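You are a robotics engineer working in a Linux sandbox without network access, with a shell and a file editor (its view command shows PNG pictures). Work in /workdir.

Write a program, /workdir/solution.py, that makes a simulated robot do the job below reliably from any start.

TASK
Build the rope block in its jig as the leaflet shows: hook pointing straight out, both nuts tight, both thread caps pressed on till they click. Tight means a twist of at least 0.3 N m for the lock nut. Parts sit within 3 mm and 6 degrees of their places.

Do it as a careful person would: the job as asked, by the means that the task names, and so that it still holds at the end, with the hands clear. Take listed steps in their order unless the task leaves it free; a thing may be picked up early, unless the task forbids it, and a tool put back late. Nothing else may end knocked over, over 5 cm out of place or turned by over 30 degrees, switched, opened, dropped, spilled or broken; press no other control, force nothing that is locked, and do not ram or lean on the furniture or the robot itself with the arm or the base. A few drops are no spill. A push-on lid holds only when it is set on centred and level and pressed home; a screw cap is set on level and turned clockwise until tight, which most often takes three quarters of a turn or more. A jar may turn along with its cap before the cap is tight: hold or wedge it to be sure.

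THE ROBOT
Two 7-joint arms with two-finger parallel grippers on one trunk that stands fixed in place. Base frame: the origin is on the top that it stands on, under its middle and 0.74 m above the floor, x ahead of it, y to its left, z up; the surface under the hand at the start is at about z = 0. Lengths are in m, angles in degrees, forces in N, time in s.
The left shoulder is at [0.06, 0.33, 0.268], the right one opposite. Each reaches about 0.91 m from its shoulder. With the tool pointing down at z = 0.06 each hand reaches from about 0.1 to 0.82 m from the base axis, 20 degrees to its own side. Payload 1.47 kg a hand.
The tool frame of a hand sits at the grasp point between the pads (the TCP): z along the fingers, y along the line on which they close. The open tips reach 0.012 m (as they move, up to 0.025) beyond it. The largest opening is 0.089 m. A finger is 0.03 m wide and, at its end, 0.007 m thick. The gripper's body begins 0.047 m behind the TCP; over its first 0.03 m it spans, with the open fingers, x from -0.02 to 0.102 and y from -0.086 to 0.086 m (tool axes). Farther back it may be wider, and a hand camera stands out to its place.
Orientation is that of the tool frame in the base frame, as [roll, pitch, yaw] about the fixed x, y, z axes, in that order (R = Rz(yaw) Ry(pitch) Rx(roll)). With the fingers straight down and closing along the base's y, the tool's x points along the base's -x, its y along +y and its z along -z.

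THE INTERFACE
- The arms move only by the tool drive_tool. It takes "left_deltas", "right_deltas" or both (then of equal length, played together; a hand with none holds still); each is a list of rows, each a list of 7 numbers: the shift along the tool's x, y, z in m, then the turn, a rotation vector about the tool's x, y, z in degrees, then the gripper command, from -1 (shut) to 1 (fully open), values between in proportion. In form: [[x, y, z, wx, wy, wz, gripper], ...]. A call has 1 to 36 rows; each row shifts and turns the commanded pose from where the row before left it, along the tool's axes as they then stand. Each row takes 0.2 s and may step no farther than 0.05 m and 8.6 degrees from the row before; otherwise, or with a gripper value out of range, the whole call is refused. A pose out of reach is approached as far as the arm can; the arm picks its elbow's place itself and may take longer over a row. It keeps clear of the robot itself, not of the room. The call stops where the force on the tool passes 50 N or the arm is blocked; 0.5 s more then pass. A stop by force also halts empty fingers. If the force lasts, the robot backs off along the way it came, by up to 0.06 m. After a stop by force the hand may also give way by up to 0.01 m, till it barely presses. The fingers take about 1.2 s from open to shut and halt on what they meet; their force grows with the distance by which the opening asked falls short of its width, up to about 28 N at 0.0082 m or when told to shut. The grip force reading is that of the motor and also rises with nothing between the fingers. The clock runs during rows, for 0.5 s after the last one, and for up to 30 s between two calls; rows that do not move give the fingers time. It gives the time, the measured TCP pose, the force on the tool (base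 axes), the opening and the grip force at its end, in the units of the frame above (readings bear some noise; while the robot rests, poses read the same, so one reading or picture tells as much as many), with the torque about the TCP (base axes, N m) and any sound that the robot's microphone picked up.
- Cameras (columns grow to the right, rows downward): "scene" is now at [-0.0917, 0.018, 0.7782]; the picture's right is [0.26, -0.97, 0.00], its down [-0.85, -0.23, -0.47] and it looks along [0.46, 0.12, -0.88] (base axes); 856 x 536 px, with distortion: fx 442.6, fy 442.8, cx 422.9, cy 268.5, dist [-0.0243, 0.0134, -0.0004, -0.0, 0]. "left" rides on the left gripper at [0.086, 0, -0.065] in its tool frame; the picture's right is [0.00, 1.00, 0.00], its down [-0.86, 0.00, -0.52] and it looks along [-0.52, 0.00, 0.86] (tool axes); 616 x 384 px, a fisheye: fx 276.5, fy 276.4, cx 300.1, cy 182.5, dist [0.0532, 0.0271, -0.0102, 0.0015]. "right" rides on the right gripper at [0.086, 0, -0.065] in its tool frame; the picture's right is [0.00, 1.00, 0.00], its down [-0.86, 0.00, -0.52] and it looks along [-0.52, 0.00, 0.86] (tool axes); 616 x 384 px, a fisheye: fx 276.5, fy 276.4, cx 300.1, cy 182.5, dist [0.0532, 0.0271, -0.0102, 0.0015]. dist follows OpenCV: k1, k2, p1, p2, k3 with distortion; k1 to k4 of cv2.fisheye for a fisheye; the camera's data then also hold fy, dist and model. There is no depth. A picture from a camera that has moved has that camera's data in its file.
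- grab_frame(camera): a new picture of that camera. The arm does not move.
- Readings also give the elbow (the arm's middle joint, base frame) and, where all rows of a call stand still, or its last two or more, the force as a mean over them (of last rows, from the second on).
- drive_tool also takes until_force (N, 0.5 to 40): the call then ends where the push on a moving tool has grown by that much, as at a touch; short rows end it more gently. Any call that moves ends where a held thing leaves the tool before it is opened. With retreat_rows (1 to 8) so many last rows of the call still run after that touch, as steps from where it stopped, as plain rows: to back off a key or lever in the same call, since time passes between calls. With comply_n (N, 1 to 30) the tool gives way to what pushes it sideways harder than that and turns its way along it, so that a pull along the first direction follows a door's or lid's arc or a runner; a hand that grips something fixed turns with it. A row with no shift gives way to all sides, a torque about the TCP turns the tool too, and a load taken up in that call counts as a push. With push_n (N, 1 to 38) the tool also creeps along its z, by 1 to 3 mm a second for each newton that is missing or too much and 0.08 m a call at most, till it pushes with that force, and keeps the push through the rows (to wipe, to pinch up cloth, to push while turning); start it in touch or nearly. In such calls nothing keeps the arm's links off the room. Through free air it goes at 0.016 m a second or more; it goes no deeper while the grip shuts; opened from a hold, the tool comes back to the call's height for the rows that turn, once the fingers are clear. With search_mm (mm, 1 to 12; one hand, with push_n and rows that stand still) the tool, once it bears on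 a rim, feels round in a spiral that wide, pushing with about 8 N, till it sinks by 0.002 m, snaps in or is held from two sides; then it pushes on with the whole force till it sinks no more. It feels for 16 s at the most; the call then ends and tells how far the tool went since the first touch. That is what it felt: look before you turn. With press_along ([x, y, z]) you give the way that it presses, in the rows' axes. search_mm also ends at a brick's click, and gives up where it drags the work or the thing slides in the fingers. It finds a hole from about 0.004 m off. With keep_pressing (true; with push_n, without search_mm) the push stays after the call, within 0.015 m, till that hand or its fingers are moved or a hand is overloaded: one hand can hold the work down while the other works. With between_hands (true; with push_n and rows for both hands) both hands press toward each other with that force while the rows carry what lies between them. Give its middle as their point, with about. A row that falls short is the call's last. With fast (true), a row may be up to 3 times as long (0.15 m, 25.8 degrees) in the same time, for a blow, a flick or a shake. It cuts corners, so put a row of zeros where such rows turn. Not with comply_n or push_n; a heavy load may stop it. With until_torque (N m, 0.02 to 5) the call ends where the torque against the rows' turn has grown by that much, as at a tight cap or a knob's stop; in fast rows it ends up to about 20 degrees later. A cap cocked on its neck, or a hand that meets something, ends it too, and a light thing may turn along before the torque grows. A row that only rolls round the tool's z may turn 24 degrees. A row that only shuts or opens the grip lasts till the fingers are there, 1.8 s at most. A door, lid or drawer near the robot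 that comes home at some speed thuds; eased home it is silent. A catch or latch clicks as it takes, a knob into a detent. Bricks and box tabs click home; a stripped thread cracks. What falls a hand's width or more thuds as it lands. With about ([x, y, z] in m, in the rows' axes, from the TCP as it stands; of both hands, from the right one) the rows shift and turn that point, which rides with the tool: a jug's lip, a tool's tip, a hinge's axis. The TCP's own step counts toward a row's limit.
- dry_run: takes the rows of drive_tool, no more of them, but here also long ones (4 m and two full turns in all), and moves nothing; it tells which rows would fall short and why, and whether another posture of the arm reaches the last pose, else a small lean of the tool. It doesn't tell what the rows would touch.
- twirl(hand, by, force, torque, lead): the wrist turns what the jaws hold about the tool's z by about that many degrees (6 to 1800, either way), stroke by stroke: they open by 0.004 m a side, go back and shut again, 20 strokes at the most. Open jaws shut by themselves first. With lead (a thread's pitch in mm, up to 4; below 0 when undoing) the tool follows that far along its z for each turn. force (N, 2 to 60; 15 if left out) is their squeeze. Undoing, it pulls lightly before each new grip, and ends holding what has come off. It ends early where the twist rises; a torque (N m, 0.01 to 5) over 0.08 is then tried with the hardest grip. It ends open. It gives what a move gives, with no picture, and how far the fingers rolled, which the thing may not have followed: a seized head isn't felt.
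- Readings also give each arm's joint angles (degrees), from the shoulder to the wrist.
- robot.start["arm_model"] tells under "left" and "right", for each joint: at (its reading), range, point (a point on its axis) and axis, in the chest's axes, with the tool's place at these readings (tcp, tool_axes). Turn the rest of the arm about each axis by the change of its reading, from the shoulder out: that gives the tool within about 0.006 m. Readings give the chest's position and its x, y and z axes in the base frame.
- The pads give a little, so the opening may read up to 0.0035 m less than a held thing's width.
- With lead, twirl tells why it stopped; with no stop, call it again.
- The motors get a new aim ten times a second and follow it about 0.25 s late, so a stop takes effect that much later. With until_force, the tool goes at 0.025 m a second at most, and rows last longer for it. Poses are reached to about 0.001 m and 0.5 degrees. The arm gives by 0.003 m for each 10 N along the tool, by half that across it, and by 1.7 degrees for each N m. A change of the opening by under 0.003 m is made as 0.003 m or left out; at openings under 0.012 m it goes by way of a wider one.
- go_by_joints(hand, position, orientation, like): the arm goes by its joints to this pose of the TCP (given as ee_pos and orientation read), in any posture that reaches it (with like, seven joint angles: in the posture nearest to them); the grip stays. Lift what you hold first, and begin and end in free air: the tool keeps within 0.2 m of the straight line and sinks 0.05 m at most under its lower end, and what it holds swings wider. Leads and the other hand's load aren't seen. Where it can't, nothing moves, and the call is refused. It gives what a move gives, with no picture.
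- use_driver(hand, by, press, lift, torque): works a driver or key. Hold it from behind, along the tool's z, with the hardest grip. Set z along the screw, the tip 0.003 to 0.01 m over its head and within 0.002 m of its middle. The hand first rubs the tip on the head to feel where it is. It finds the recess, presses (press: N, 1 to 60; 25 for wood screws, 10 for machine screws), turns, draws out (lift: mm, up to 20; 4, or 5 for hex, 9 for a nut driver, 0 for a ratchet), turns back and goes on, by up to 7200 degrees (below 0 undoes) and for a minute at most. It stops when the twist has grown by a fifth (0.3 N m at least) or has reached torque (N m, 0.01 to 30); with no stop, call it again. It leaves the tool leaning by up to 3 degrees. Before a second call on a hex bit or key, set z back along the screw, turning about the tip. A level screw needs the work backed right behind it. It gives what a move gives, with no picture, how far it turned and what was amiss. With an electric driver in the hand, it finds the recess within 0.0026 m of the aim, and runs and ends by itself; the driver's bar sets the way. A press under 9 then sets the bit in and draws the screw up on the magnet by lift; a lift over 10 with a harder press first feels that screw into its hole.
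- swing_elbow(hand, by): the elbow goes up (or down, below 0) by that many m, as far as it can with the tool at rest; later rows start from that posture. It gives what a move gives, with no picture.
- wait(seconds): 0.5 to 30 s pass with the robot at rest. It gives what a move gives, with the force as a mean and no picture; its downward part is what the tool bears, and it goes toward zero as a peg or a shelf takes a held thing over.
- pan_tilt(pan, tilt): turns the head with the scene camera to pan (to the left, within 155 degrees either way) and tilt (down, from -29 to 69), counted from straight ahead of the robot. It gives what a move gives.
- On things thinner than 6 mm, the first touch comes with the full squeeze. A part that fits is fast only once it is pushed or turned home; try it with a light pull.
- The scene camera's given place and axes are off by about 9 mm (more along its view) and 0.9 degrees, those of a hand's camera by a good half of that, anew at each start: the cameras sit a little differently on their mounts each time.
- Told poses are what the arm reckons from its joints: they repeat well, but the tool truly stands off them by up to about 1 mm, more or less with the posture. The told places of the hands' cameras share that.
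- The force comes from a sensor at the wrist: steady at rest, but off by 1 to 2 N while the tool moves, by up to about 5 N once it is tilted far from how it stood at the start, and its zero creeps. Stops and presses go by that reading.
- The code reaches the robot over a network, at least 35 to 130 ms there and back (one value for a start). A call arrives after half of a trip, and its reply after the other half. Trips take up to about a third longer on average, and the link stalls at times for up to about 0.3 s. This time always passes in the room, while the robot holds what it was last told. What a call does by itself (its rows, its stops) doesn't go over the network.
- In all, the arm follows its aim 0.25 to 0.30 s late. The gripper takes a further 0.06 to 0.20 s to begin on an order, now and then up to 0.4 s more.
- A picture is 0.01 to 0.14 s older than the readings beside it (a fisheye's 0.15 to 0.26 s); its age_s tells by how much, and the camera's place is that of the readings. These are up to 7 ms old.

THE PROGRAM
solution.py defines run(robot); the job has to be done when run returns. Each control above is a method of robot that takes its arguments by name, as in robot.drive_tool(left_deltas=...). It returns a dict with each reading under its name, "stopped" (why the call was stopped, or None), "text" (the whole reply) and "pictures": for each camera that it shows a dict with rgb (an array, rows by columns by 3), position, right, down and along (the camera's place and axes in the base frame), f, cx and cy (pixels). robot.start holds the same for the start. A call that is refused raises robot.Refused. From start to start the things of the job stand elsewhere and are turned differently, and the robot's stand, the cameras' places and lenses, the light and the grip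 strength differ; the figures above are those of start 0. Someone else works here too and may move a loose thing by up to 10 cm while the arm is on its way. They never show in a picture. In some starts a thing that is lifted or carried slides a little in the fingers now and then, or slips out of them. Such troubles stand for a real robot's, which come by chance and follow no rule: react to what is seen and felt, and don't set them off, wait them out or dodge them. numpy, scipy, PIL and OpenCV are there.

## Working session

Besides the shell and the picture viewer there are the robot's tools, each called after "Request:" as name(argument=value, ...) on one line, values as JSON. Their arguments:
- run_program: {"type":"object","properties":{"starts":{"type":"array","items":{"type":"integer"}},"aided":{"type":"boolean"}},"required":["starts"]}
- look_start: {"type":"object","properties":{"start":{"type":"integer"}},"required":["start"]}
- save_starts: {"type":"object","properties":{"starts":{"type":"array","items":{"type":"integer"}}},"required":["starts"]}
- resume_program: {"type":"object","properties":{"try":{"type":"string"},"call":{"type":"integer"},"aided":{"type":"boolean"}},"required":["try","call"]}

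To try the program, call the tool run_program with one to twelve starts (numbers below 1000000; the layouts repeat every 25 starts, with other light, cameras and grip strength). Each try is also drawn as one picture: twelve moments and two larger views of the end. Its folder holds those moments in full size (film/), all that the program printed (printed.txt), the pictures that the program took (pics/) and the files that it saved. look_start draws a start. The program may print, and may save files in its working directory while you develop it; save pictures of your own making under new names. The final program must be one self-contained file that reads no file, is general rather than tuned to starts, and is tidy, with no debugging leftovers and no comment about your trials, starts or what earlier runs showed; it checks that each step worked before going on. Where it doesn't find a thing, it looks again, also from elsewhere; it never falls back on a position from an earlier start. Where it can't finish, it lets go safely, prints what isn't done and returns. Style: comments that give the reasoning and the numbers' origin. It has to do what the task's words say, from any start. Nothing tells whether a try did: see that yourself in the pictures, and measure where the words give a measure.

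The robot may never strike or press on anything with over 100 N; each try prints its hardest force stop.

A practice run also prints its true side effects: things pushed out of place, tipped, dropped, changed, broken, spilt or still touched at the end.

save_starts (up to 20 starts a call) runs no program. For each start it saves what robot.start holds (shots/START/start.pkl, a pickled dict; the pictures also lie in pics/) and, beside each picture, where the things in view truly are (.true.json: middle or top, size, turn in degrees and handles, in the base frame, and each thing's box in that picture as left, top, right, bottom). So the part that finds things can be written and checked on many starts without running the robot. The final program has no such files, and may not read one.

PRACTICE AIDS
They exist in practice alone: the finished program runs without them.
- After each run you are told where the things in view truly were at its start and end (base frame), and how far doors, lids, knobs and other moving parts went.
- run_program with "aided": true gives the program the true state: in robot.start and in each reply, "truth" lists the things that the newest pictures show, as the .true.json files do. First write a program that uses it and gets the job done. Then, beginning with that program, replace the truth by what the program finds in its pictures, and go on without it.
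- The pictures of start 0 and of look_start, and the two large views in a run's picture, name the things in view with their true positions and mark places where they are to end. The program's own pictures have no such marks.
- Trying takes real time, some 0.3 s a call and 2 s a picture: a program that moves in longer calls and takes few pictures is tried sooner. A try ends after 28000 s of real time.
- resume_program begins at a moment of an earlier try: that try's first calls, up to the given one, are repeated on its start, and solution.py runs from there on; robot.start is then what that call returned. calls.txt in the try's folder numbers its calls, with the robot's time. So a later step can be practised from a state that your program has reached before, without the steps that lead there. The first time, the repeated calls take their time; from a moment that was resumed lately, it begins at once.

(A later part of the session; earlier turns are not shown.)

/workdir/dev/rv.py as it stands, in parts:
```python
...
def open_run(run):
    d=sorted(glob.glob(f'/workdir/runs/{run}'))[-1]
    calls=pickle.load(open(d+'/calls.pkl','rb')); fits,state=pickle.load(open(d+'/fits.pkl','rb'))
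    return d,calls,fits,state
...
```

```bash
cd /workdir && cat src/c_hand.py src/g_move.py
```

```text
# --------------------------------------------------------------------------
# One arm
# --------------------------------------------------------------------------

FULL_OPENING = 0.089
HIGH = 0.35          # clears the leaflet (0.265) even if a move by the joints sinks by 0.05


def tip_reach(opening):
    """How far the fingertips stand beyond the TCP; they swing on an arc (felt on the table)."""
    return float(np.interp(opening, [0.0, 0.022, 0.033, 0.045, 0.056, 0.067, 0.089],
                           [0.0252, 0.0254, 0.025, 0.024, 0.022, 0.0198, 0.0124]))


class Hand:
    """Moves one arm, keeps track of its commanded pose and takes its pictures."""

    flip = 0        # see FlippedHand

    def __init__(self, robot, name):
        self.robot, self.name, self.plain = robot, name, self
        self.side = 1 if name == "left" else -1
        self.reply = robot.start
        self.shoulder = (np.array(robot.start["chest position"])
                         + np.array(robot.start["arm_model"][name]["point"][0]))
        self.aim = self.pose()
        self.opening = self.reading("grip_width")
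        picture = robot.start["pictures"][name]
        axes = np.column_stack([picture[key] for key in ("right", "down", "along")])
        told = np.array(picture["position"], float), Rotation.from_matrix(axes).as_matrix()
        self.mount = compose(invert(self.aim), told)      # the camera in the tool's frame
        self.table_hue = (-0.15, -0.22)                   # log of red and of blue over green

    def reading(self, key):
        return self.reply[f"{self.name}_{key}"]

    def pose(self):
        return (np.array(self.reading("ee_pos"), float),
                Rotation.from_euler("xyz", self.reading("orientation"), degrees=True).as_matrix())

    def rows(self, poses):
        grip = float(np.clip(2 * self.opening / FULL_OPENING - 1, -1, 1))
        rows, before = [], self.aim
        for pose in poses:
            shift, axes = compose(invert(before), pose)
            rows.append([*map(float, shift),
                         *map(float, Rotation.from_matrix(axes).as_rotvec(degrees=True)), grip])
            before = pose
        return rows

    def line(self, goal, start=None, step=0.03):
        """Poses along a straight way, none farther apart than one row may go."""
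        place, axes = start or self.aim
        twist = Rotation.from_matrix(axes.T @ goal[1]).as_rotvec(degrees=True)
        count = max(1, math.ceil(np.linalg.norm(goal[0] - place) / step),
                    math.ceil(np.linalg.norm(twist) / 8))
        return [(place + (goal[0] - place) * u,
                 axes @ Rotation.from_rotvec(twist * u, degrees=True).as_matrix())
                for u in np.arange(1, count + 1) / count]

    def polar(self, pose):
        """Radius and azimuth about the shoulder, height, wrist roll and lean of a tool pose.

        The roll is 0 with the camera looking back at the shoulder; joint 7 follows it.
        """
        offset = pose[0][:2] - self.shoulder[:2]
        yaw, lean = yaw_and_lean(pose[1])
        return np.array([np.linalg.norm(offset), bearing(offset), pose[0][2],
                         wrap(yaw - bearing(offset) - 180), lean])

    def from_polar(self, radius, azimuth, z, roll, lean):
        xy = self.shoulder[:2] + radius * heading(azimuth)
        return np.array([*xy, z]), tool_axes(roll + azimuth + 180, lean)

    def arc(self, goal, start=None):
        """Poses along an arc round the shoulder, which never winds joint 7 past its ends."""
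        a, b = self.polar(start or self.aim), self.polar(goal)
        d = b - a
        length = math.hypot(d[0], max(a[0], b[0]) * math.radians(d[1]), d[2])
        count = max(1, math.ceil(length / 0.035), math.ceil(math.hypot(d[1] + d[3], d[4]) / 8))
        return [self.from_polar(*(a + d * u)) for u in np.arange(1, count) / count] + [goal]

    def arm(self, pose, swing=0.0):
        """Wrist and elbow for a tool pose, the elbow `swing` degrees aside; None if out of reach.

        The lengths are those of robot.start["arm_model"].
        """
        upper, fore, along = 0.2977, 0.3512, pose[1][:, 2]
        flange = pose[0] - 0.247 * along
        inward = np.cross(along, np.cross(self.shoulder - flange, along))
        wrist = flange + (-0.076 if self.flip else 0.076) * inward / np.linalg.norm(inward)
        length = np.linalg.norm(wrist - self.shoulder)
        if not 0.136 < length < 0.637:            # the folded and the stretched elbow
            return None
        line = (wrist - self.shoulder) / length
        aside = np.cross(UP, line) / np.linalg.norm(line[:2])
        out = (upper ** 2 + length ** 2 - fore ** 2) / (2 * length)
        radius = math.sqrt(upper ** 2 - out ** 2)
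        cos, sin = heading(swing + 22 * self.flip * self.side)      # a flipped arm's elbow stands aside
        return wrist, self.shoulder + out * line + radius * (cos * np.cross(line, aside) + sin * aside)

    def reaches(self, pose):
        """Whether the pose is in reach with joint 7 (175 degrees either way) well within its range."""
        return abs(self.polar(pose)[3]) <= 158 and self.arm(pose) is not None

    def posture(self, azimuth, roll):
        """Joint angles with the elbow straight above the arm; the right arm's mirror the left's."""
        return -self.side * azimuth, -25, 0, 135, 0, 70, self.side * roll

    def wrist_flipped(self):
        """Whether joint 5 is turned over; it also drifts there when the tool leans far outward."""
        return abs(self.reading("joint angles")[4]) > 90

    def can_follow(self, poses):
        """Asks the robot, which also knows its joints' ranges and its own body."""
        some = [poses[i] for i in np.unique(np.linspace(0, len(poses) - 1, 36).round().astype(int))]
        try:
            reply = self.robot.dry_run(**{f"{self.name}_deltas": self.rows(some)})
        except self.robot.Refused:
            return False
        return f"{self.name} hand would fall short" not in reply

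    def follow(self, poses, rest=0, **options):
        """Drives through the poses. Returns why the robot stopped early, or None."""
        poses = list(poses) + [poses[-1]] * rest
        for first in range(0, len(poses), 36):
            part = poses[first:first + 36]
            try:
                self.reply = self.robot.drive_tool(**{f"{self.name}_deltas": self.rows(part)}, **options)
            except self.robot.Refused as refusal:
                raise Trouble(f"the {self.name} arm's move was refused: {refusal}") from refusal
            before, self.aim = self.aim, part[-1]
            stopped = self.reply["stopped"]
            if stopped and "row's line" in stopped:       # a touch: the aim stays on the straight way
                way = self.aim[0] - before[0]
                share = (self.pose()[0] - before[0]) @ way / max(way @ way, 1e-12)
                self.aim = before[0] + share * way, self.aim[1]
            elif stopped or f"{self.name} hand out of reach" in self.reply["text"]:
                self.aim = self.pose()
            if stopped:
                return stopped
        return None

    def move(self, poses, rest=0):
        """A move through free air, which has to arrive."""
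        stopped = self.follow(poses, rest)
        if not stopped and 0.002 < math.dist(self.pose()[0], poses[-1][0]) < 0.01:
            self.aim = self.pose()          # pushing has shifted the robot's aim from the one kept here
            stopped = self.follow(self.line(poses[-1]), rest)
        if stopped or math.dist(self.pose()[0], poses[-1][0]) > 0.004:
            self.aim = self.pose()
            raise Trouble(f"the {self.name} arm did not arrive: {stopped or 'it fell short'}")

    def lift(self, z):
        if z > self.aim[0][2]:
            self.move(self.line(raised(self.aim, z - self.aim[0][2]), step=0.02))

    def lower(self, goal, force, step=0.004):
        """Goes down gently until the goal or a touch; returns the height still missing."""
        self.follow(self.line(goal, step=step), until_force=force)
        return self.pose()[0][2] - goal[0][2]

    def rub(self, poses, force):
        """Follows level poses while the robot keeps up a push downward."""
        level = [raised(pose, self.aim[0][2] - pose[0][2]) for pose in poses]
        self.follow(level, push_n=force, press_along=[float(v) for v in -self.aim[1][2]])
        self.aim = raised(self.aim, self.pose()[0][2] - self.aim[0][2])

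    def grip(self, opening):
        """Opens or shuts the fingers where they are; returns the opening that they reach."""
        self.opening = opening
        self.follow([self.aim], rest=1)
        return self.reading("grip_width")

    def unfold(self, goal):
        """Goes to a high pose by the joints, which brings the arm into its posture."""
        _, azimuth, _, roll, _ = self.polar(goal)
        try:
            self.reply = self.robot.go_by_joints(
                hand=self.name, position=[float(v) for v in goal[0]],
                orientation=[float(v) for v in Rotation.from_matrix(goal[1]).as_euler("xyz", degrees=True)],
                like=[float(v) for v in self.posture(azimuth, roll)])
        except self.robot.Refused:
            self.move(self.arc(goal))
            return
        self.aim = self.pose() if self.reply["stopped"] else goal
        if self.reply["stopped"]:
            raise Trouble(f"the {self.name} arm did not arrive: {self.reply['stopped']}")

    def twirl(self, by, lead):
        """Turns a nut clockwise, stroke by stroke; ends with the fingers open."""
        self.reply = self.robot.twirl(hand=self.name, by=by, lead=lead, torque=0.35, force=20)
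        self.aim, self.opening = self.pose(), self.reading("grip_width")

    def look(self):
        self.reply = self.robot.wait(seconds=0.5)         # a picture is up to 0.26 s old
        return View(self, self.robot.grab_frame(camera=self.name)["pictures"][self.name])


class FlippedHand(Hand):
    """The same arm with joint 5 turned over, one way or the other (`flip` is 1 or -1).

    The wrist then stands beyond the tool instead of before it. So the arm reaches parts at
    its own foot, for which the elbow could not fold far enough otherwise.
    """

    __slots__ = ("flip",)

    def __init__(self, hand, flip):
        self.__dict__, self.flip = hand.__dict__, flip        # all else is shared

    def reaches(self, pose):
        return self.flip * self.side * self.polar(pose)[3] >= -10 and super().reaches(pose)

    def posture(self, azimuth, roll):
        flip = self.flip
        return 60 * flip - self.side * azimuth, -12, -45 * flip, 104, 165 * flip, -85, self.side * roll - 160 * flip


# --------------------------------------------------------------------------
# Ways and grips
# --------------------------------------------------------------------------

def grasps(part):
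    """The tool's poses, in a part's frame, from which that part can be gripped, as (lean, pose).

    The hook is taken by the slanting stretch of its shank, the only place where it cannot
    pivot between the pads; all else across the round end. A leaning tool reaches close to the
    shoulder or far from it. It holds the part near its fingers' lower corners. A part that has
    toppled needs a strong lean, as it is to be righted by leaning the other way.
    """
    kind = part.kind
    spot = (0.0344, 0.0091) if kind is HOOK else (0, 0)
    yaws = ((37.3, 217.3) if kind is HOOK else (0, 180) if kind.tail or part.tilt == 90
            else range(30, 390, 60) if kind is NUT else range(0, 360, 15))
    leans = ((0, -6, 10, -12) if kind is HOOK else (20, 28, -30, -40) if part.tilt == 90
             else (28, -40) if part.tilt else (0, -6, 10, -12, 20, -20, 28, -30, -40))
    for lean, yaw in itertools.product(leans, yaws):
        shift = 0.0 if kind is HOOK else float(np.clip(lean / 1500, -0.008, 0.008))
        rise = max(kind.tip_rise, 0.0005 + (0.015 - abs(shift)) * abs(math.sin(math.radians(lean))))
        top_would_sink = kind is CAP and part.tilt == 90 and (yaw == 0) != (lean > 0)
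        if rise <= 0.6 * kind.height and not top_would_sink:
            axes = tool_axes(yaw, lean)
            yield lean, (np.array([*spot, rise]) - axes @ [shift, 0, tip_reach(kind.width())], axes)


def hover(pose):
    """The pose above a grip from which the part is looked at; a lean that lowers the camera needs more."""
    return raised(pose, 0.075 + 0.002 * max(0, yaw_and_lean(pose[1])[1]))


class Mover:
    """Plans and makes the moves. One arm works at a time while the other is parked."""

    def __init__(self, bench):
        self.bench = bench
        self.active = None
        self.failed = []        # (hand, pose) that the robot could not reach

    def has_failed(self, hand, pose):
        return any(hand is h and math.dist(pose[0], p[0]) < 0.02 and np.trace(pose[1].T @ p[1]) > 2.98
                   for h, p in self.failed)

    def failures_near(self, hand, pose):
        """How often the arm has failed with its wrist about there."""
        return sum(hand is h and math.dist(apply(pose, (0, 0, -0.25)), apply(p, (0, 0, -0.25))) < 0.05
                   for h, p in self.failed)

    def clear(self, hand, poses, opening, solids, load=None, swing=20.0):
        return all(self.bench.clearance(hand, pose, opening, solids, load, swing) > 0 for pose in poses)

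    def ways_up(self, hand, pose, height):
        """Ways from a pose up to a height: straight up, or else first out of the robot's corners."""
        radius, azimuth, z, roll, lean = hand.polar(pose)
        within = (hand.from_polar(r, azimuth, max(z, height), roll, lean) for r in np.arange(radius, 0.1, -0.02))
        yield [pose] + hand.line(next(filter(hand.reaches, within), pose), pose)
        if radius < 0.25 or abs(azimuth) > 70:
            for limit in (60, 30, 0) if radius < 0.25 else (70,):
                out = hand.from_polar(max(radius, 0.28), np.clip(azimuth, -limit, limit), z, roll, lean)
                yield [pose] + hand.arc(out, pose) + hand.line(raised(out, max(0, height - z)), out)

    def route(self, hand, start, goal, opening, solids, load=None):
        """The lowest clear way between two poses, or None."""
        if not self.clear(hand, [goal], opening, solids, load):
            return None
        for height in (0.0, 0.14, 0.18, 0.24, HIGH):
            ups, downs = ([way for way in self.ways_up(hand, pose, height)
                           if self.clear(hand, way[1:], opening, solids, load)] for pose in (start, goal))
            for up, down in itertools.product(ups, downs):
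                across = hand.arc(down[-1], up[-1])
                if self.clear(hand, across, opening, solids, load):
                    return up[1:] + across + down[-2::-1]
        return None

    def approach(self, hand, goal, opening):
        """A high pose from which the goal is in easy reach, and the way down from it; or None."""
        radius, azimuth, _, roll, lean = hand.polar(goal)
        solids = self.bench.obstacles(hand)
        if hand.flip:       # as the wrist turns over, the tool swings out by 0.2 m
            highs = [hand.from_polar(r, hand.side * a, HIGH, roll, 0) for r, a in ((0.3, 0), (0.42, -25))]
            highs = [high for high in highs if all(wall.distance(high[0][None]) > 0.3 for wall in self.bench.walls)]
        else:
            highs = [hand.from_polar(r, np.clip(azimuth, -limit, limit), HIGH, roll, tilt) for r, limit, tilt in (
                (np.clip(radius, 0.3, 0.55), 80, 0), (0.48, 80, 0), (0.48, 80, lean), (0.38, 80, 0), (0.38, 30, 0))]
        for high in highs:
            if self.clear(hand, [high], opening, solids):
                way = self.route(hand, high, goal, opening, solids)
                if way:
                    return high, way
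        return None

    def rise(self, hand):
        """Takes an empty hand up to the travelling height."""
        if hand.aim[0][2] < HIGH - 0.02:
            found = self.approach(hand, hand.aim, hand.opening)
            if found:
                hand.move(found[1][-2::-1] + [found[0]])
            else:
                radius, azimuth, _, roll, _ = hand.polar(hand.aim)
                hand.lift(0.14)
                hand.move(hand.line(hand.from_polar(np.clip(radius, 0.3, 0.55), azimuth, HIGH, roll, 0)))

    def swing(self, hand, high):
        """Goes between high poses, on a wider arc where the elbow would swing back to the wall."""
        plain = hand.plain
        if hand.wrist_flipped():
            plain.unfold(hand.aim)
        if not self.clear(plain, hand.arc(high), hand.opening, self.bench.walls, swing=0.0):
            for pose in (hand.aim, high):
                plain.unfold(hand.from_polar(0.48, *hand.polar(pose)[1:]))
        plain.unfold(high)
        if hand.flip:
            hand.unfold(high)

    def park(self):
        if self.active:
            self.rise(self.active)
            self.swing(self.active.plain, self.active.from_polar(0.3, 0, HIGH, 0, 0))
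            self.active = None

    def drive(self, hand, poses, then=()):
        """Follows a way after asking the robot, also about what is to come `then`.

        A goal that the arm cannot reach is not tried again.
        """
        try:
            if not hand.can_follow([*poses, *then]):
                raise Trouble(f"the {hand.name} arm cannot get there")
            hand.move(poses)
        except Trouble:
            self.failed.append((hand, poses[-1]))
            raise

    def travel(self, hand, goal, opening):
        """Takes an empty hand to a pose: directly if it is near, else by way of a high pose."""
        way = None
        if hand is not self.active:
            self.park()
        elif (math.dist(hand.aim[0], goal[0]) < 0.13 and abs(hand.polar(hand.aim)[3] - hand.polar(goal)[3]) < 65
              and hand.wrist_flipped() == bool(hand.flip)):
            way = self.route(hand, hand.aim, goal, max(opening, hand.opening), self.bench.obstacles(hand))
        self.active = hand
        if not way:
            found = self.approach(hand, goal, opening)
            if not found:
                self.failed.append((hand, goal))
                raise Trouble(f"the {hand.name} arm has no clear way")
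            self.rise(hand)
            self.swing(hand, found[0])
            way = found[1]
        hand.opening = opening
        self.drive(hand, way)

    def reach_down(self, hand, pose, short):
        """Goes from the hover pose to just before a pose, if the robot can follow all the way."""
        way = hand.line(backed(pose, 0.075), step=0.02)
        way += hand.line(backed(pose, short), way[-1], 0.02)
        if not hand.can_follow(way + [pose]):
            self.failed.append((hand, hover(pose)))
            raise Trouble(f"the {hand.name} arm cannot reach down there")
        hand.move(way, rest=1)

    def carry(self, hand, held, goal, then=()):
        load = apply(held.pose, held.kind.points())
        way = self.route(hand, hand.aim, goal, held.kind.width(), self.bench.obstacles(hand), load)
        if not way:
            raise Trouble(f"there is no clear way for the {held.kind.name}")
        self.drive(hand, way, then)
```

```bash
cd /workdir && cat dev/cl.py | head -30; python3 dev/cl.py 038_start516 618 642 j | cut -c1-260
```

```text
"cl.py RUN FIRST LAST: the calls in brief"
from rv import *
d,calls,fits,state=open_run(sys.argv[1])
for i in range(int(sys.argv[2]),min(len(calls),int(sys.argv[3])+1)):
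    n,k,r=calls[i]; h=k.get('hand') or next((x[:-7] for x in k if x.endswith('_deltas')),None)
    if n=='dry_run': s=r.get(f'{h} hand would fall short'); s and print(i,'dry',s[:170])
    elif h and h+'_ee_pos' in r:
        print(i,n[:5],h[0],len(k.get(h+'_deltas',[])),round(r['time']),r[h+'_ee_pos'],r[h+'_orientation'],r[h+'_ft_force'],r[h+'_moment'],r[h+'_grip_width'],(r['stopped'] or '')[:70],r.get('heard') or '', r[h+'_joint angles'] if sys.argv[4:] else '')
618 drive r 14 1087 [0.1712, 0.2488, 0.1045] [179.9, -39.8, 149.9] [-0.2, -0.3, -0.9] [0.12, 0.09, -0.02] 0.0308   [78.6, 30.6, -13.7, 103.2, 58.2, 58.3, -120.3]
622 drive r 8 1091 [0.1747, 0.2303, 0.0484] [-179.8, -40.2, 120.3] [-0.4, -0.1, -0.7] [0.09, 0.04, -0.02] 0.0308   [83.4, 27.7, -11.2, 119.0, 86.3, 32.7, -121.8]
623 drive r 7 1093 [0.1666, 0.2438, 0.0299] [-179.8, -40.2, 120.3] [-0.2, -0.5, -0.7] [0.13, 0.06, -0.02] 0.0308   [83.4, 31.6, -9.7, 116.0, 88.9, 31.7, -123.3]
624 drive r 2 1095 [0.1666, 0.2437, 0.0299] [-179.8, -40.2, 119.8] [-0.3, -0.2, -1.1] [0.13, 0.07, -0.01] 0.0168   [83.5, 31.5, -9.6, 116.1, 89.4, 31.3, -123.3]
625 drive r 3 1096 [0.1831, 0.2154, 0.0685] [-179.8, -40.2, 119.8] [-0.3, 0.3, -0.9] [0.06, 0.04, 0.0] 0.0168   [82.2, 23.1, -11.5, 122.4, 83.3, 33.0, -119.9]
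627 drive r 8 1099 [0.1378, 0.0799, 0.0747] [-179.6, -40.3, 79.0] [-0.4, 0.5, -0.6] [-0.01, -0.02, -0.05] 0.0168   [116.8, 3.1, -36.2, 144.9, 174.5, 7.7, -172.1]
628 drive r 12 1102 [0.1381, 0.0803, 0.0296] [-179.6, -40.4, 78.9] [-0.5, 0.0, 0.5] [0.03, -0.03, -0.04] 0.0168   [135.0, 16.4, -49.9, 146.5, 163.1, 18.1, -150.3]
629 drive r 2 1103 [0.1381, 0.0803, 0.0296] [-179.6, -40.3, 78.9] [-0.4, 0.3, -0.2] [-0.01, -0.01, -0.04] 0.0312   [135.0, 16.4, -49.9, 146.5, 163.1, 18.1, -150.3]
630 drive r 2 1104 [0.1346, 0.0614, 0.0529] [-179.6, -40.3, 78.9] [-0.5, 0.2, -0.2] [0.0, -0.02, -0.05] 0.0312   [151.0, 8.7, -67.2, 149.7, 166.5, 13.8, -157.7]
631 drive r 3 1105 [0.1349, 0.0621, 0.0741] [-179.6, -40.3, 78.9] [-0.4, 0.5, -0.4] [0.0, -0.01, -0.05] 0.0312   [175.9, 4.9, -93.3, 148.9, 168.5, 9.0, -162.7]
632 drive r 3 1106 [0.1352, 0.0626, 0.0747] [-179.6, -40.3, 78.9] [-0.6, 0.3, -0.3] [0.0, -0.04, -0.07] 0.0312   [176.5, 5.2, -93.7, 148.8, 168.1, 8.8, -162.0]
633 drive r 3 1107 [0.1352, 0.0636, 0.0759] [-179.6, -40.3, 79.0] [-0.3, 0.3, -0.3] [-0.01, 0.0, -0.03] 0.0312   [176.5, 5.3, -93.6, 148.6, 167.6, 8.8, -161.3]
634 drive r 3 1108 [0.135, 0.065, 0.077] [-179.8, -40.0, 79.0] [-0.2, 0.9, -0.4] [-0.06, 0.0, -0.04] 0.0312   [174.7, 5.3, -91.7, 148.0, 167.9, 8.0, -161.6]
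635 drive r 3 1109 [0.1351, 0.065, 0.0776] [-179.8, -40.0, 79.0] [-0.4, 0.3, -0.2] [-0.01, -0.01, -0.04] 0.0312   [176.3, 5.3, -93.3, 148.0, 167.8, 7.8, -161.5]
636 drive r 10 1110 [0.1352, 0.0661, 0.0799] [179.6, -39.4, 79.3] [-0.3, 0.6, -0.2] [-0.06, -0.01, -0.04] 0.0312   [175.2, 5.3, -92.0, 147.1, 168.0, 6.4, -161.8]
637 drive r 3 1111 [0.1358, 0.0671, 0.0808] [179.7, -39.4, 79.3] [-0.5, 0.4, 0.0] [-0.04, -0.02, -0.05] 0.0312   [175.1, 5.2, -92.0, 146.9, 167.9, 6.2, -161.8]
638 drive r 3 1112 [0.1359, 0.068, 0.0818] [179.7, -39.4, 79.3] [-0.2, 0.3, -0.2] [-0.01, 0.01, -0.02] 0.0312   [175.1, 5.1, -92.0, 146.7, 167.8, 6.0, -161.8]
639 drive r 3 1112 [0.136, 0.0682, 0.083] [179.6, -39.4, 79.3] [0.0, 0.6, -0.3] [-0.04, 0.03, -0.01] 0.0312   [176.5, 5.1, -93.4, 146.6, 167.7, 5.7, -161.6]
640 drive r 3 1113 [0.1357, 0.0698, 0.0839] [179.8, -38.9, 79.2] [-1.0, 0.2, -0.6] [0.05, -0.08, -0.08] 0.0312   [173.5, 4.2, -90.8, 145.8, 168.8, 4.6, -163.6]
641 drive r 10 1114 [0.1358, 0.0697, 0.086] [179.9, -38.5, 79.2] [-0.5, 0.4, -0.2] [-0.04, -0.02, -0.05] 0.0312   [174.9, 3.8, -92.3, 145.2, 168.5, 3.5, -163.5]
642 drive r 3 1115 [0.1365, 0.071, 0.0873] [179.9, -38.5, 79.2] [-0.4, 0.4, -0.4] [-0.01, -0.02, -0.05] 0.0312   [174.8, 3.7, -92.2, 144.9, 168.4, 3.3, -163.4]
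```

```bash
cd /workdir && cat dev/rv.py | head -70; cat dev/res.py; cat dev/devsol.py; python3 - <<'E'
import sys; sys.path.insert(0,'dev')
from rv import *
d,calls,fits,state=open_run('038_start516')
for i in (602,603,604,605,631,636):
    n,k,r=calls[i]; print(i,n,(r.get('text') or str(r))[:900].replace('\n',' | ')); print()
E
```

```text
"""Rebuilds hands and views of a run made with the harness."""
from data import *
import sys
def open_run(run):
    d=sorted(glob.glob(f'/workdir/runs/{run}'))[-1]
    calls=pickle.load(open(d+'/calls.pkl','rb')); fits,state=pickle.load(open(d+'/fits.pkl','rb'))
    return d,calls,fits,state
def views(calls,state=None,upto=10**9):
    rb=Fake(calls[0][2]); H={n:Hand(rb,n) for n in('left','right')}; V={}
    if state:
        for h,m in zip(H.values(),state[0]['mounts']): h.mount=m
    for i,(n,k,r) in enumerate(calls[:upto]):
        if 'left_ee_pos' in r:
            for h in H.values(): h.reply=r
        if n=='grab_frame':
            p=r['pictures'][k['camera']]; v=V[i]=View(H[k['camera']],p); v.call=i; v.truth=r.get('truth',[]); v.pic=p
    return H,V
def crops(calls,f,size=380,label=''):
    out=[]
    for c,px,m in zip(f['calls'],f['px'],f['masks']):
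        rgb=list(calls[c][2]['pictures'].values())[0]['rgb']
        if not len(px): continue
        mid=(px.min(0)+px.max(0))/2; s=min(6,size/(np.ptp(px,axis=0).max()+40))
        M=np.array([[s,0,size/2-s*mid[0]],[0,s,size/2-s*mid[1]]]); im=cv2.warpAffine(rgb,M,(size,size),flags=cv2.INTER_CUBIC)
        for p,ok in zip(px,sample(m.astype(np.float32),px)>.5): cv2.circle(im,tuple(np.round(M@[*p,1]).astype(int)),1,(0,255,255) if ok else (255,0,255),-1)
        cv2.putText(im,f"{label}{c} {f['who'][-8:]} {f['q']:.2f}",(3,14),0,.5,(255,255,0)); out.append(im)
    return out
def job_at(calls,state,k=0):
    st=state[k]; j=Job(Fake(calls[0][2]))
    for h,m,a,o in zip(j.hands,st['mounts'],st['aims'],st['openings']): h.mount,h.aim,h.opening=m,a,o
    for key,v in st['bench'].items(): setattr(j.bench,key,v)
    KS={s.kind.name:s.kind for s in STEPS}
    j.bench.loose=[Part(KS[n],p,s) for n,p,s in st['loose']]; done=len(STEPS)-st['steps']
    j.steps=STEPS[done:]; j.bench.built=[Part(s.kind,flat_pose((s.x,0),s.seat)) for s in STEPS[:done]]
    j.mover.active=next((h for h in j.hands if h.name==st['active']),None)
    return j
def why(j,h,pose,op,solids,load=None):
    b=j.bench
    if not h.reaches(pose): return 'reach'
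    m=min((b.clearance(h,pose,op,[s],load),i) for i,s in enumerate(solids)); s=solids[m[1]]
    return f'gap {m[0]*1e3:.1f} arm {b.clearance(h,pose,op,[])*1e3:.1f} at {s.pose[0].round(3)} ext {s.extent.round(3)}'
"""Goes on with a recorded try from the beginning of step k, with the present program."""
import wrap as harness
from rv import *
def resume(robot,run,k,then=None):
    d,calls,fits,state=open_run(run); H,V=views(calls,state,state[0]['call']+1)
    def hook(R):
        j=job_at(calls,state,k); j.robot=R; built=j.bench.built; j.bench.built=[]
        j.chart=Map(*TABLE,.00125)
        for v in list(V.values())[:26]: j.chart.add(v,j.bench.screens())
        j.bench.built=built
        for h,hue in zip(j.hands,state[k]['hues']): h.robot=R; h.reply=R.start; h.table_hue=hue
        if then: return then(j)
        j.get_ready=j.survey=lambda:None; J=prog.Job; prog.Job=lambda r:j; prog.run(R)
    harness.main(robot,hook)
if __name__=='__main__':
    d,calls,fits,state=open_run(sys.argv[1]); print([(k,STEPS[k].kind.name[:5],s['call']) for k,s in enumerate(state)])
import sys; sys.path.insert(0,'/workdir/dev')
import wrap
def run(robot): wrap.main(robot)
602 go_by_joints time: 1042.6 | left_ee_pos: [0.3602, 0.3305, 0.3501] | left_orientation: [-179.8, 0.0, 0.0] | left_ft_force: [0.0, -0.4, 0.1] | left_moment: [0.09, -0.02, -0.01] | left_grip_width: 0.0308 | left_gripper_force: 0.1 | left_joint angles: [0.1, -34.4, 0.0, 127.7, -0.2, 86.7, 0.1] | left_elbow: [-0.062, 0.33, 0.539] | right_ee_pos: [0.3595, -0.3299, 0.3502] | right_orientation: [-179.9, 0.0, -0.3] | right_ft_force: [-0.1, -0.2, -0.4] | right_moment: [0.04, 0.0, 0.01] | right_grip_width: 0.0308 | right_gripper_force: 0.1 | right_joint angles: [0.0, -34.5, 0.0, 127.8, 0.0, 86.7, 0.3] | right_elbow: [-0.0627, -0.3299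, 0.5389] | chest position: [-0.0001, 0.0001, 0.268] | chest axes: [[1.0, -0.0001, 0.0], [0.0001, 1.0, 0.0], [0.0, 0.0, 1.0]]

603 go_by_joints time: 1044.7 | left_ee_pos: [0.4411, 0.1532, 0.3501] | left_orientation: [179.9, 0.2, -18.2] | left_ft_force: [-0.1, -0.3, 0.4] | left_moment: [0.08, -0.04, 0.01] | left_grip_width: 0.0308 | left_gripper_force: 0.1 | left_joint angles: [24.4, -11.1, 0.4, 108.7, 0.2, 82.6, 6.5] | left_elbow: [0.0559, 0.3319, 0.566] | right_ee_pos: [0.3598, -0.33, 0.3504] | right_orientation: [-180.0, 0.0, -0.3] | right_ft_force: [-0.2, 0.0, -0.4] | right_moment: [0.01, -0.01, 0.01] | right_grip_width: 0.0308 | right_gripper_force: 0.1 | right_joint angles: [0.0, -34.5, 0.0, 127.8, 0.0, 86.7, 0.3] | right_elbow: [-0.0627, -0.3299, 0.5389] | chest position: [-0.0001, 0.0001, 0.268] | chest axes: [[1.0, 0.0, 0.0], [0.0, 1.0, 0.0], [0.0, 0.0, 1.0]]

604 go_by_joints time: 1051.2 | left_ee_pos: [0.4408, 0.1527, 0.3498] | left_orientation: [179.7, -0.2, -18.4] | left_ft_force: [-0.1, -0.4, 0.1] | left_moment: [0.08, -0.03, 0.0] | left_grip_width: 0.0308 | left_gripper_force: 0.0 | left_joint angles: [-115.4, -33.4, 108.8, 72.6, -148.1, -94.5, 161.3] | left_elbow: [0.1798, 0.1929, 0.5029] | right_ee_pos: [0.3598, -0.3301, 0.3504] | right_orientation: [-180.0, 0.0, -0.3] | right_ft_force: [-0.1, 0.0, -0.4] | right_moment: [0.01, -0.01, 0.01] | right_grip_width: 0.0308 | right_gripper_force: 0.0 | right_joint angles: [0.0, -34.5, -0.1, 127.8, 0.0, 86.7, 0.3] | right_elbow: [-0.0627, -0.3299, 0.5389] | chest position: [-0.0001, 0.0001, 0.268] | chest axes: [[1.0, 0.0, 0.0], [0.0, 1.0, 0.0], [0.0, 0.0, 1.0]]

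605 dry_run left hand would fall short: row 11 (row 11: the arm would meet the robot's body; short by 0.023 m and 1.0 degrees; another posture of the arm reaches the last pose)

631 drive_tool time: 1105.4 | left_ee_pos: [0.3595, 0.3301, 0.3504] | left_orientation: [180.0, -0.1, 0.0] | left_ft_force: [0.1, -0.4, 0.3] | left_moment: [0.09, -0.01, -0.01] | left_grip_width: 0.0308 | left_gripper_force: 0.2 | left_joint angles: [0.2, -34.6, -0.2, 127.8, -0.1, 86.7, 0.1] | left_elbow: [-0.0629, 0.3311, 0.5389] | right_ee_pos: [0.1349, 0.0621, 0.0741] | right_orientation: [-179.6, -40.3, 78.9] | right_ft_force: [-0.4, 0.5, -0.4] | right_moment: [0.0, -0.01, -0.05] | right_grip_width: 0.0312 | right_gripper_force: 0.1 | right_joint angles: [175.9, 4.9, -93.3, 148.9, 168.5, 9.0, -162.7] | right_elbow: [0.0421, -0.276, 0.5601] | right hand out of reach, approached as far as the arm can: row 2 (row 2: joint 1 at its end (1 is at the shoulder); short by 0.014 m and 0.0 degrees) | right joints allow a turn about the tool's z of: [340.0, -30.0] | chest position: [-0.0001, 0.0001, 0.268] | chest axes: [[1.0, 0.0, 0.0], [0.0, 1.0,

636 drive_tool time: 1110.0 | left_ee_pos: [0.3595, 0.3301, 0.3504] | left_orientation: [180.0, -0.1, 0.0] | left_ft_force: [0.0, -0.5, 0.2] | left_moment: [0.11, -0.02, -0.01] | left_grip_width: 0.0308 | left_gripper_force: 0.0 | left_joint angles: [0.2, -34.6, -0.1, 127.8, -0.1, 86.7, 0.1] | left_elbow: [-0.0629, 0.3311, 0.5389] | right_ee_pos: [0.1352, 0.0661, 0.0799] | right_orientation: [179.6, -39.4, 79.3] | right_ft_force: [-0.3, 0.6, -0.2] | right_moment: [-0.06, -0.01, -0.04] | right_grip_width: 0.0312 | right_gripper_force: 0.0 | right_joint angles: [175.2, 5.3, -92.0, 147.1, 168.0, 6.4, -161.8] | right_elbow: [0.039, -0.276, 0.5599] | right hand out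 of reach, approached as far as the arm can: row 2 (row 2: joint 1 at its end (1 is at the shoulder); short by 0.032 m and 5.0 degrees) | right joints allow a turn about the tool's z of: [340.0, -30.0] | chest position: [-0.0001, 0.0001, 0.268] | chest axes: [[1.0, 0.0, 0.0], [0.0, 1.0,
```

```bash
cd /workdir && grep -n "===== hook" runs/038_start719/log.txt; sed -n '/===== hook/,/===== top plate/p' runs/038_start719/log.txt | cut -c1-170
```

```text
65:[267 428s] ===== hook on the hook pin at 32 mm
[267 428s] ===== hook on the hook pin at 32 mm
[267 428s] choose hook [0.431 0.219] left [42, -18, 3, 7, -12]
[273 437s]    fit measure [-0.42 -0.51] -2.1 q 0.99
[276 441s] lower 14.1 F[-0.3, 0.0, -0.8] M[0.02, -0.07, 0.01]
[278 444s] !! hook on the hook pin at 32 mm: the fingers missed the hook, ending 22 mm apart
[279 445s] choose hook [0.431 0.219] left [42, -18, 3, 5, -12]
[283 448s]    fit measure [-0.14 -0.59] 0.5 q 0.98
[286 452s] lower 0.5 F[0.0, -0.1, -0.7] M[0.02, -0.07, 0.0]
[287 454s] grip 14.9
[296 463s]    fit measure_held [-2.04 -1.56] 2.2 q 0.65
[296 463s]    fit measure_pins [-0.24  0.13] 0.1 q 0.78
[300 477s] lower 14.2 F[-0.3, -0.1, -2.2] M[0.02, -0.08, 0.01]
[302 480s] feel_for_hole True
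[304 482s] lower 10.7 F[-0.7, 2.6, -2.4] M[0.04, -0.07, 0.0]
[321 511s] feel_for_hole True
[323 513s] lower 9.0 F[-0.5, -0.2, -2.6] M[0.05, -0.06, 0.02]
[328 519s]    fit measure_pins [0.86 0.67] 0.3 q 0.85
[328 519s] seated hook on the hook pin at 32 mm True
[328 519s] ===== divider plate on the main pin at 48 mm
[336 530s]    fit measure [0.81 2.32] -0.8 q 1.0
[339 536s] lower 13.2 F[2.5, 0.7, -0.9] M[-0.11, 0.4, -0.01]
[342 543s] drag divider plate [ 0.267 -0.256  0.014] True
[342 543s] choose divider plate [ 0.267 -0.256] right [22, 20, 4, 71, 0]
[348 553s]    fit measure [-0.71  3.36] -1.1 q 1.0
[351 557s] lower -0.3 F[-0.4, 0.3, 0.1] M[-0.04, -0.05, 0.02]
[352 559s] grip 58.0
[361 568s]    fit measure_held [ 0.47 -0.05] -0.2 q 0.97
[361 568s]    fit measure_pins [-0.02 -0.41] -0.0 q 0.84
[364 578s] lower 24.5 F[0.2, 0.2, -1.0] M[-0.02, 0.03, 0.02]
[365 580s] feel_for_hole True
[367 583s] lower 18.7 F[-0.4, 0.0, -0.6] M[-0.04, 0.04, -0.01]
[368 586s] lower 5.2 F[-0.5, 0.0, -0.3] M[0.03, 0.05, -0.01]
[373 592s]    fit measure_pins [ 0.31 -0.01] -0.1 q 0.79
[373 592s] seated divider plate on the main pin at 48 mm True
[373 592s] ===== spacer on the hook pin at 52 mm
[373 592s] choose spacer [0.155 0.255] left [12, -38, 3, -7, 20]
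[380 603s]    fit measure [-3.58  1.37] 0.0 q 1.0
[380 603s] choose spacer [0.151 0.256] left1 [12, -39, 3, -6, 20]
[388 621s]    fit measure [ 0.35 -0.74] 0.0 q 0.96
[391 626s] lower 0.4 F[-0.6, 0.0, -0.4] M[0.03, -0.06, -0.01]
[392 628s] grip 21.6
[396 637s] lower 0.5 F[-0.4, -0.2, -0.9] M[0.0, -0.04, 0.03]
[399 641s] set_down [0.44 0.15 0.  ]
[399 641s] choose spacer [0.44 0.15] left [42, -25, 3, -10, 0]
[407 658s]    fit measure [0.86 0.71] 0.0 q 0.94
[410 663s] lower 0.5 F[-0.2, 0.0, -0.6] M[0.01, -0.03, 0.0]
[411 664s] grip 21.6
[420 673s]    fit measure_held [ 0.52 -0.25] 0.0 q 0.73
[420 673s]    fit measure_pins [-0.38  0.37] 0.2 q 0.73
[423 684s] lower 9.9 F[0.1, 0.2, 0.1] M[0.0, -0.06, 0.0]
[424 685s] lower 9.9 F[-0.2, 0.0, 0.2] M[0.02, -0.06, 0.01]
[429 691s]    fit measure_pins [0.02 0.01] -0.0 q 0.91
[429 691s] seated spacer on the hook pin at 52 mm True
[429 691s] ===== sheave on the main pin at 52 mm
[429 691s] choose sheave [0.134 0.112] left [23, -71, 2, -4, 0]
[435 700s]    fit measure [0.61 0.12] -0.0 q 0.84
[438 705s] lower 0.0 F[-0.3, -0.2, -0.4] M[0.04, -0.03, 0.0]
[439 706s] grip 55.5
[448 714s]    fit measure_held [ 0.26 -0.02] 0.0 q 0.66
[448 714s]    fit measure_pins [-0.02  0.03] 0.2 q 0.84
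[451 725s] lower 7.9 F[0.1, 0.0, -2.5] M[0.01, -0.03, 0.0]
[452 727s] lower 6.2 F[0.3, -0.7, -2.6] M[0.05, -0.02, 0.01]
[457 732s]    fit measure_pins [-0.21 -0.06] -0.1 q 0.91
[457 732s] seated sheave on the main pin at 52 mm True
[457 732s] ===== top plate on the main pin at 68 mm
```

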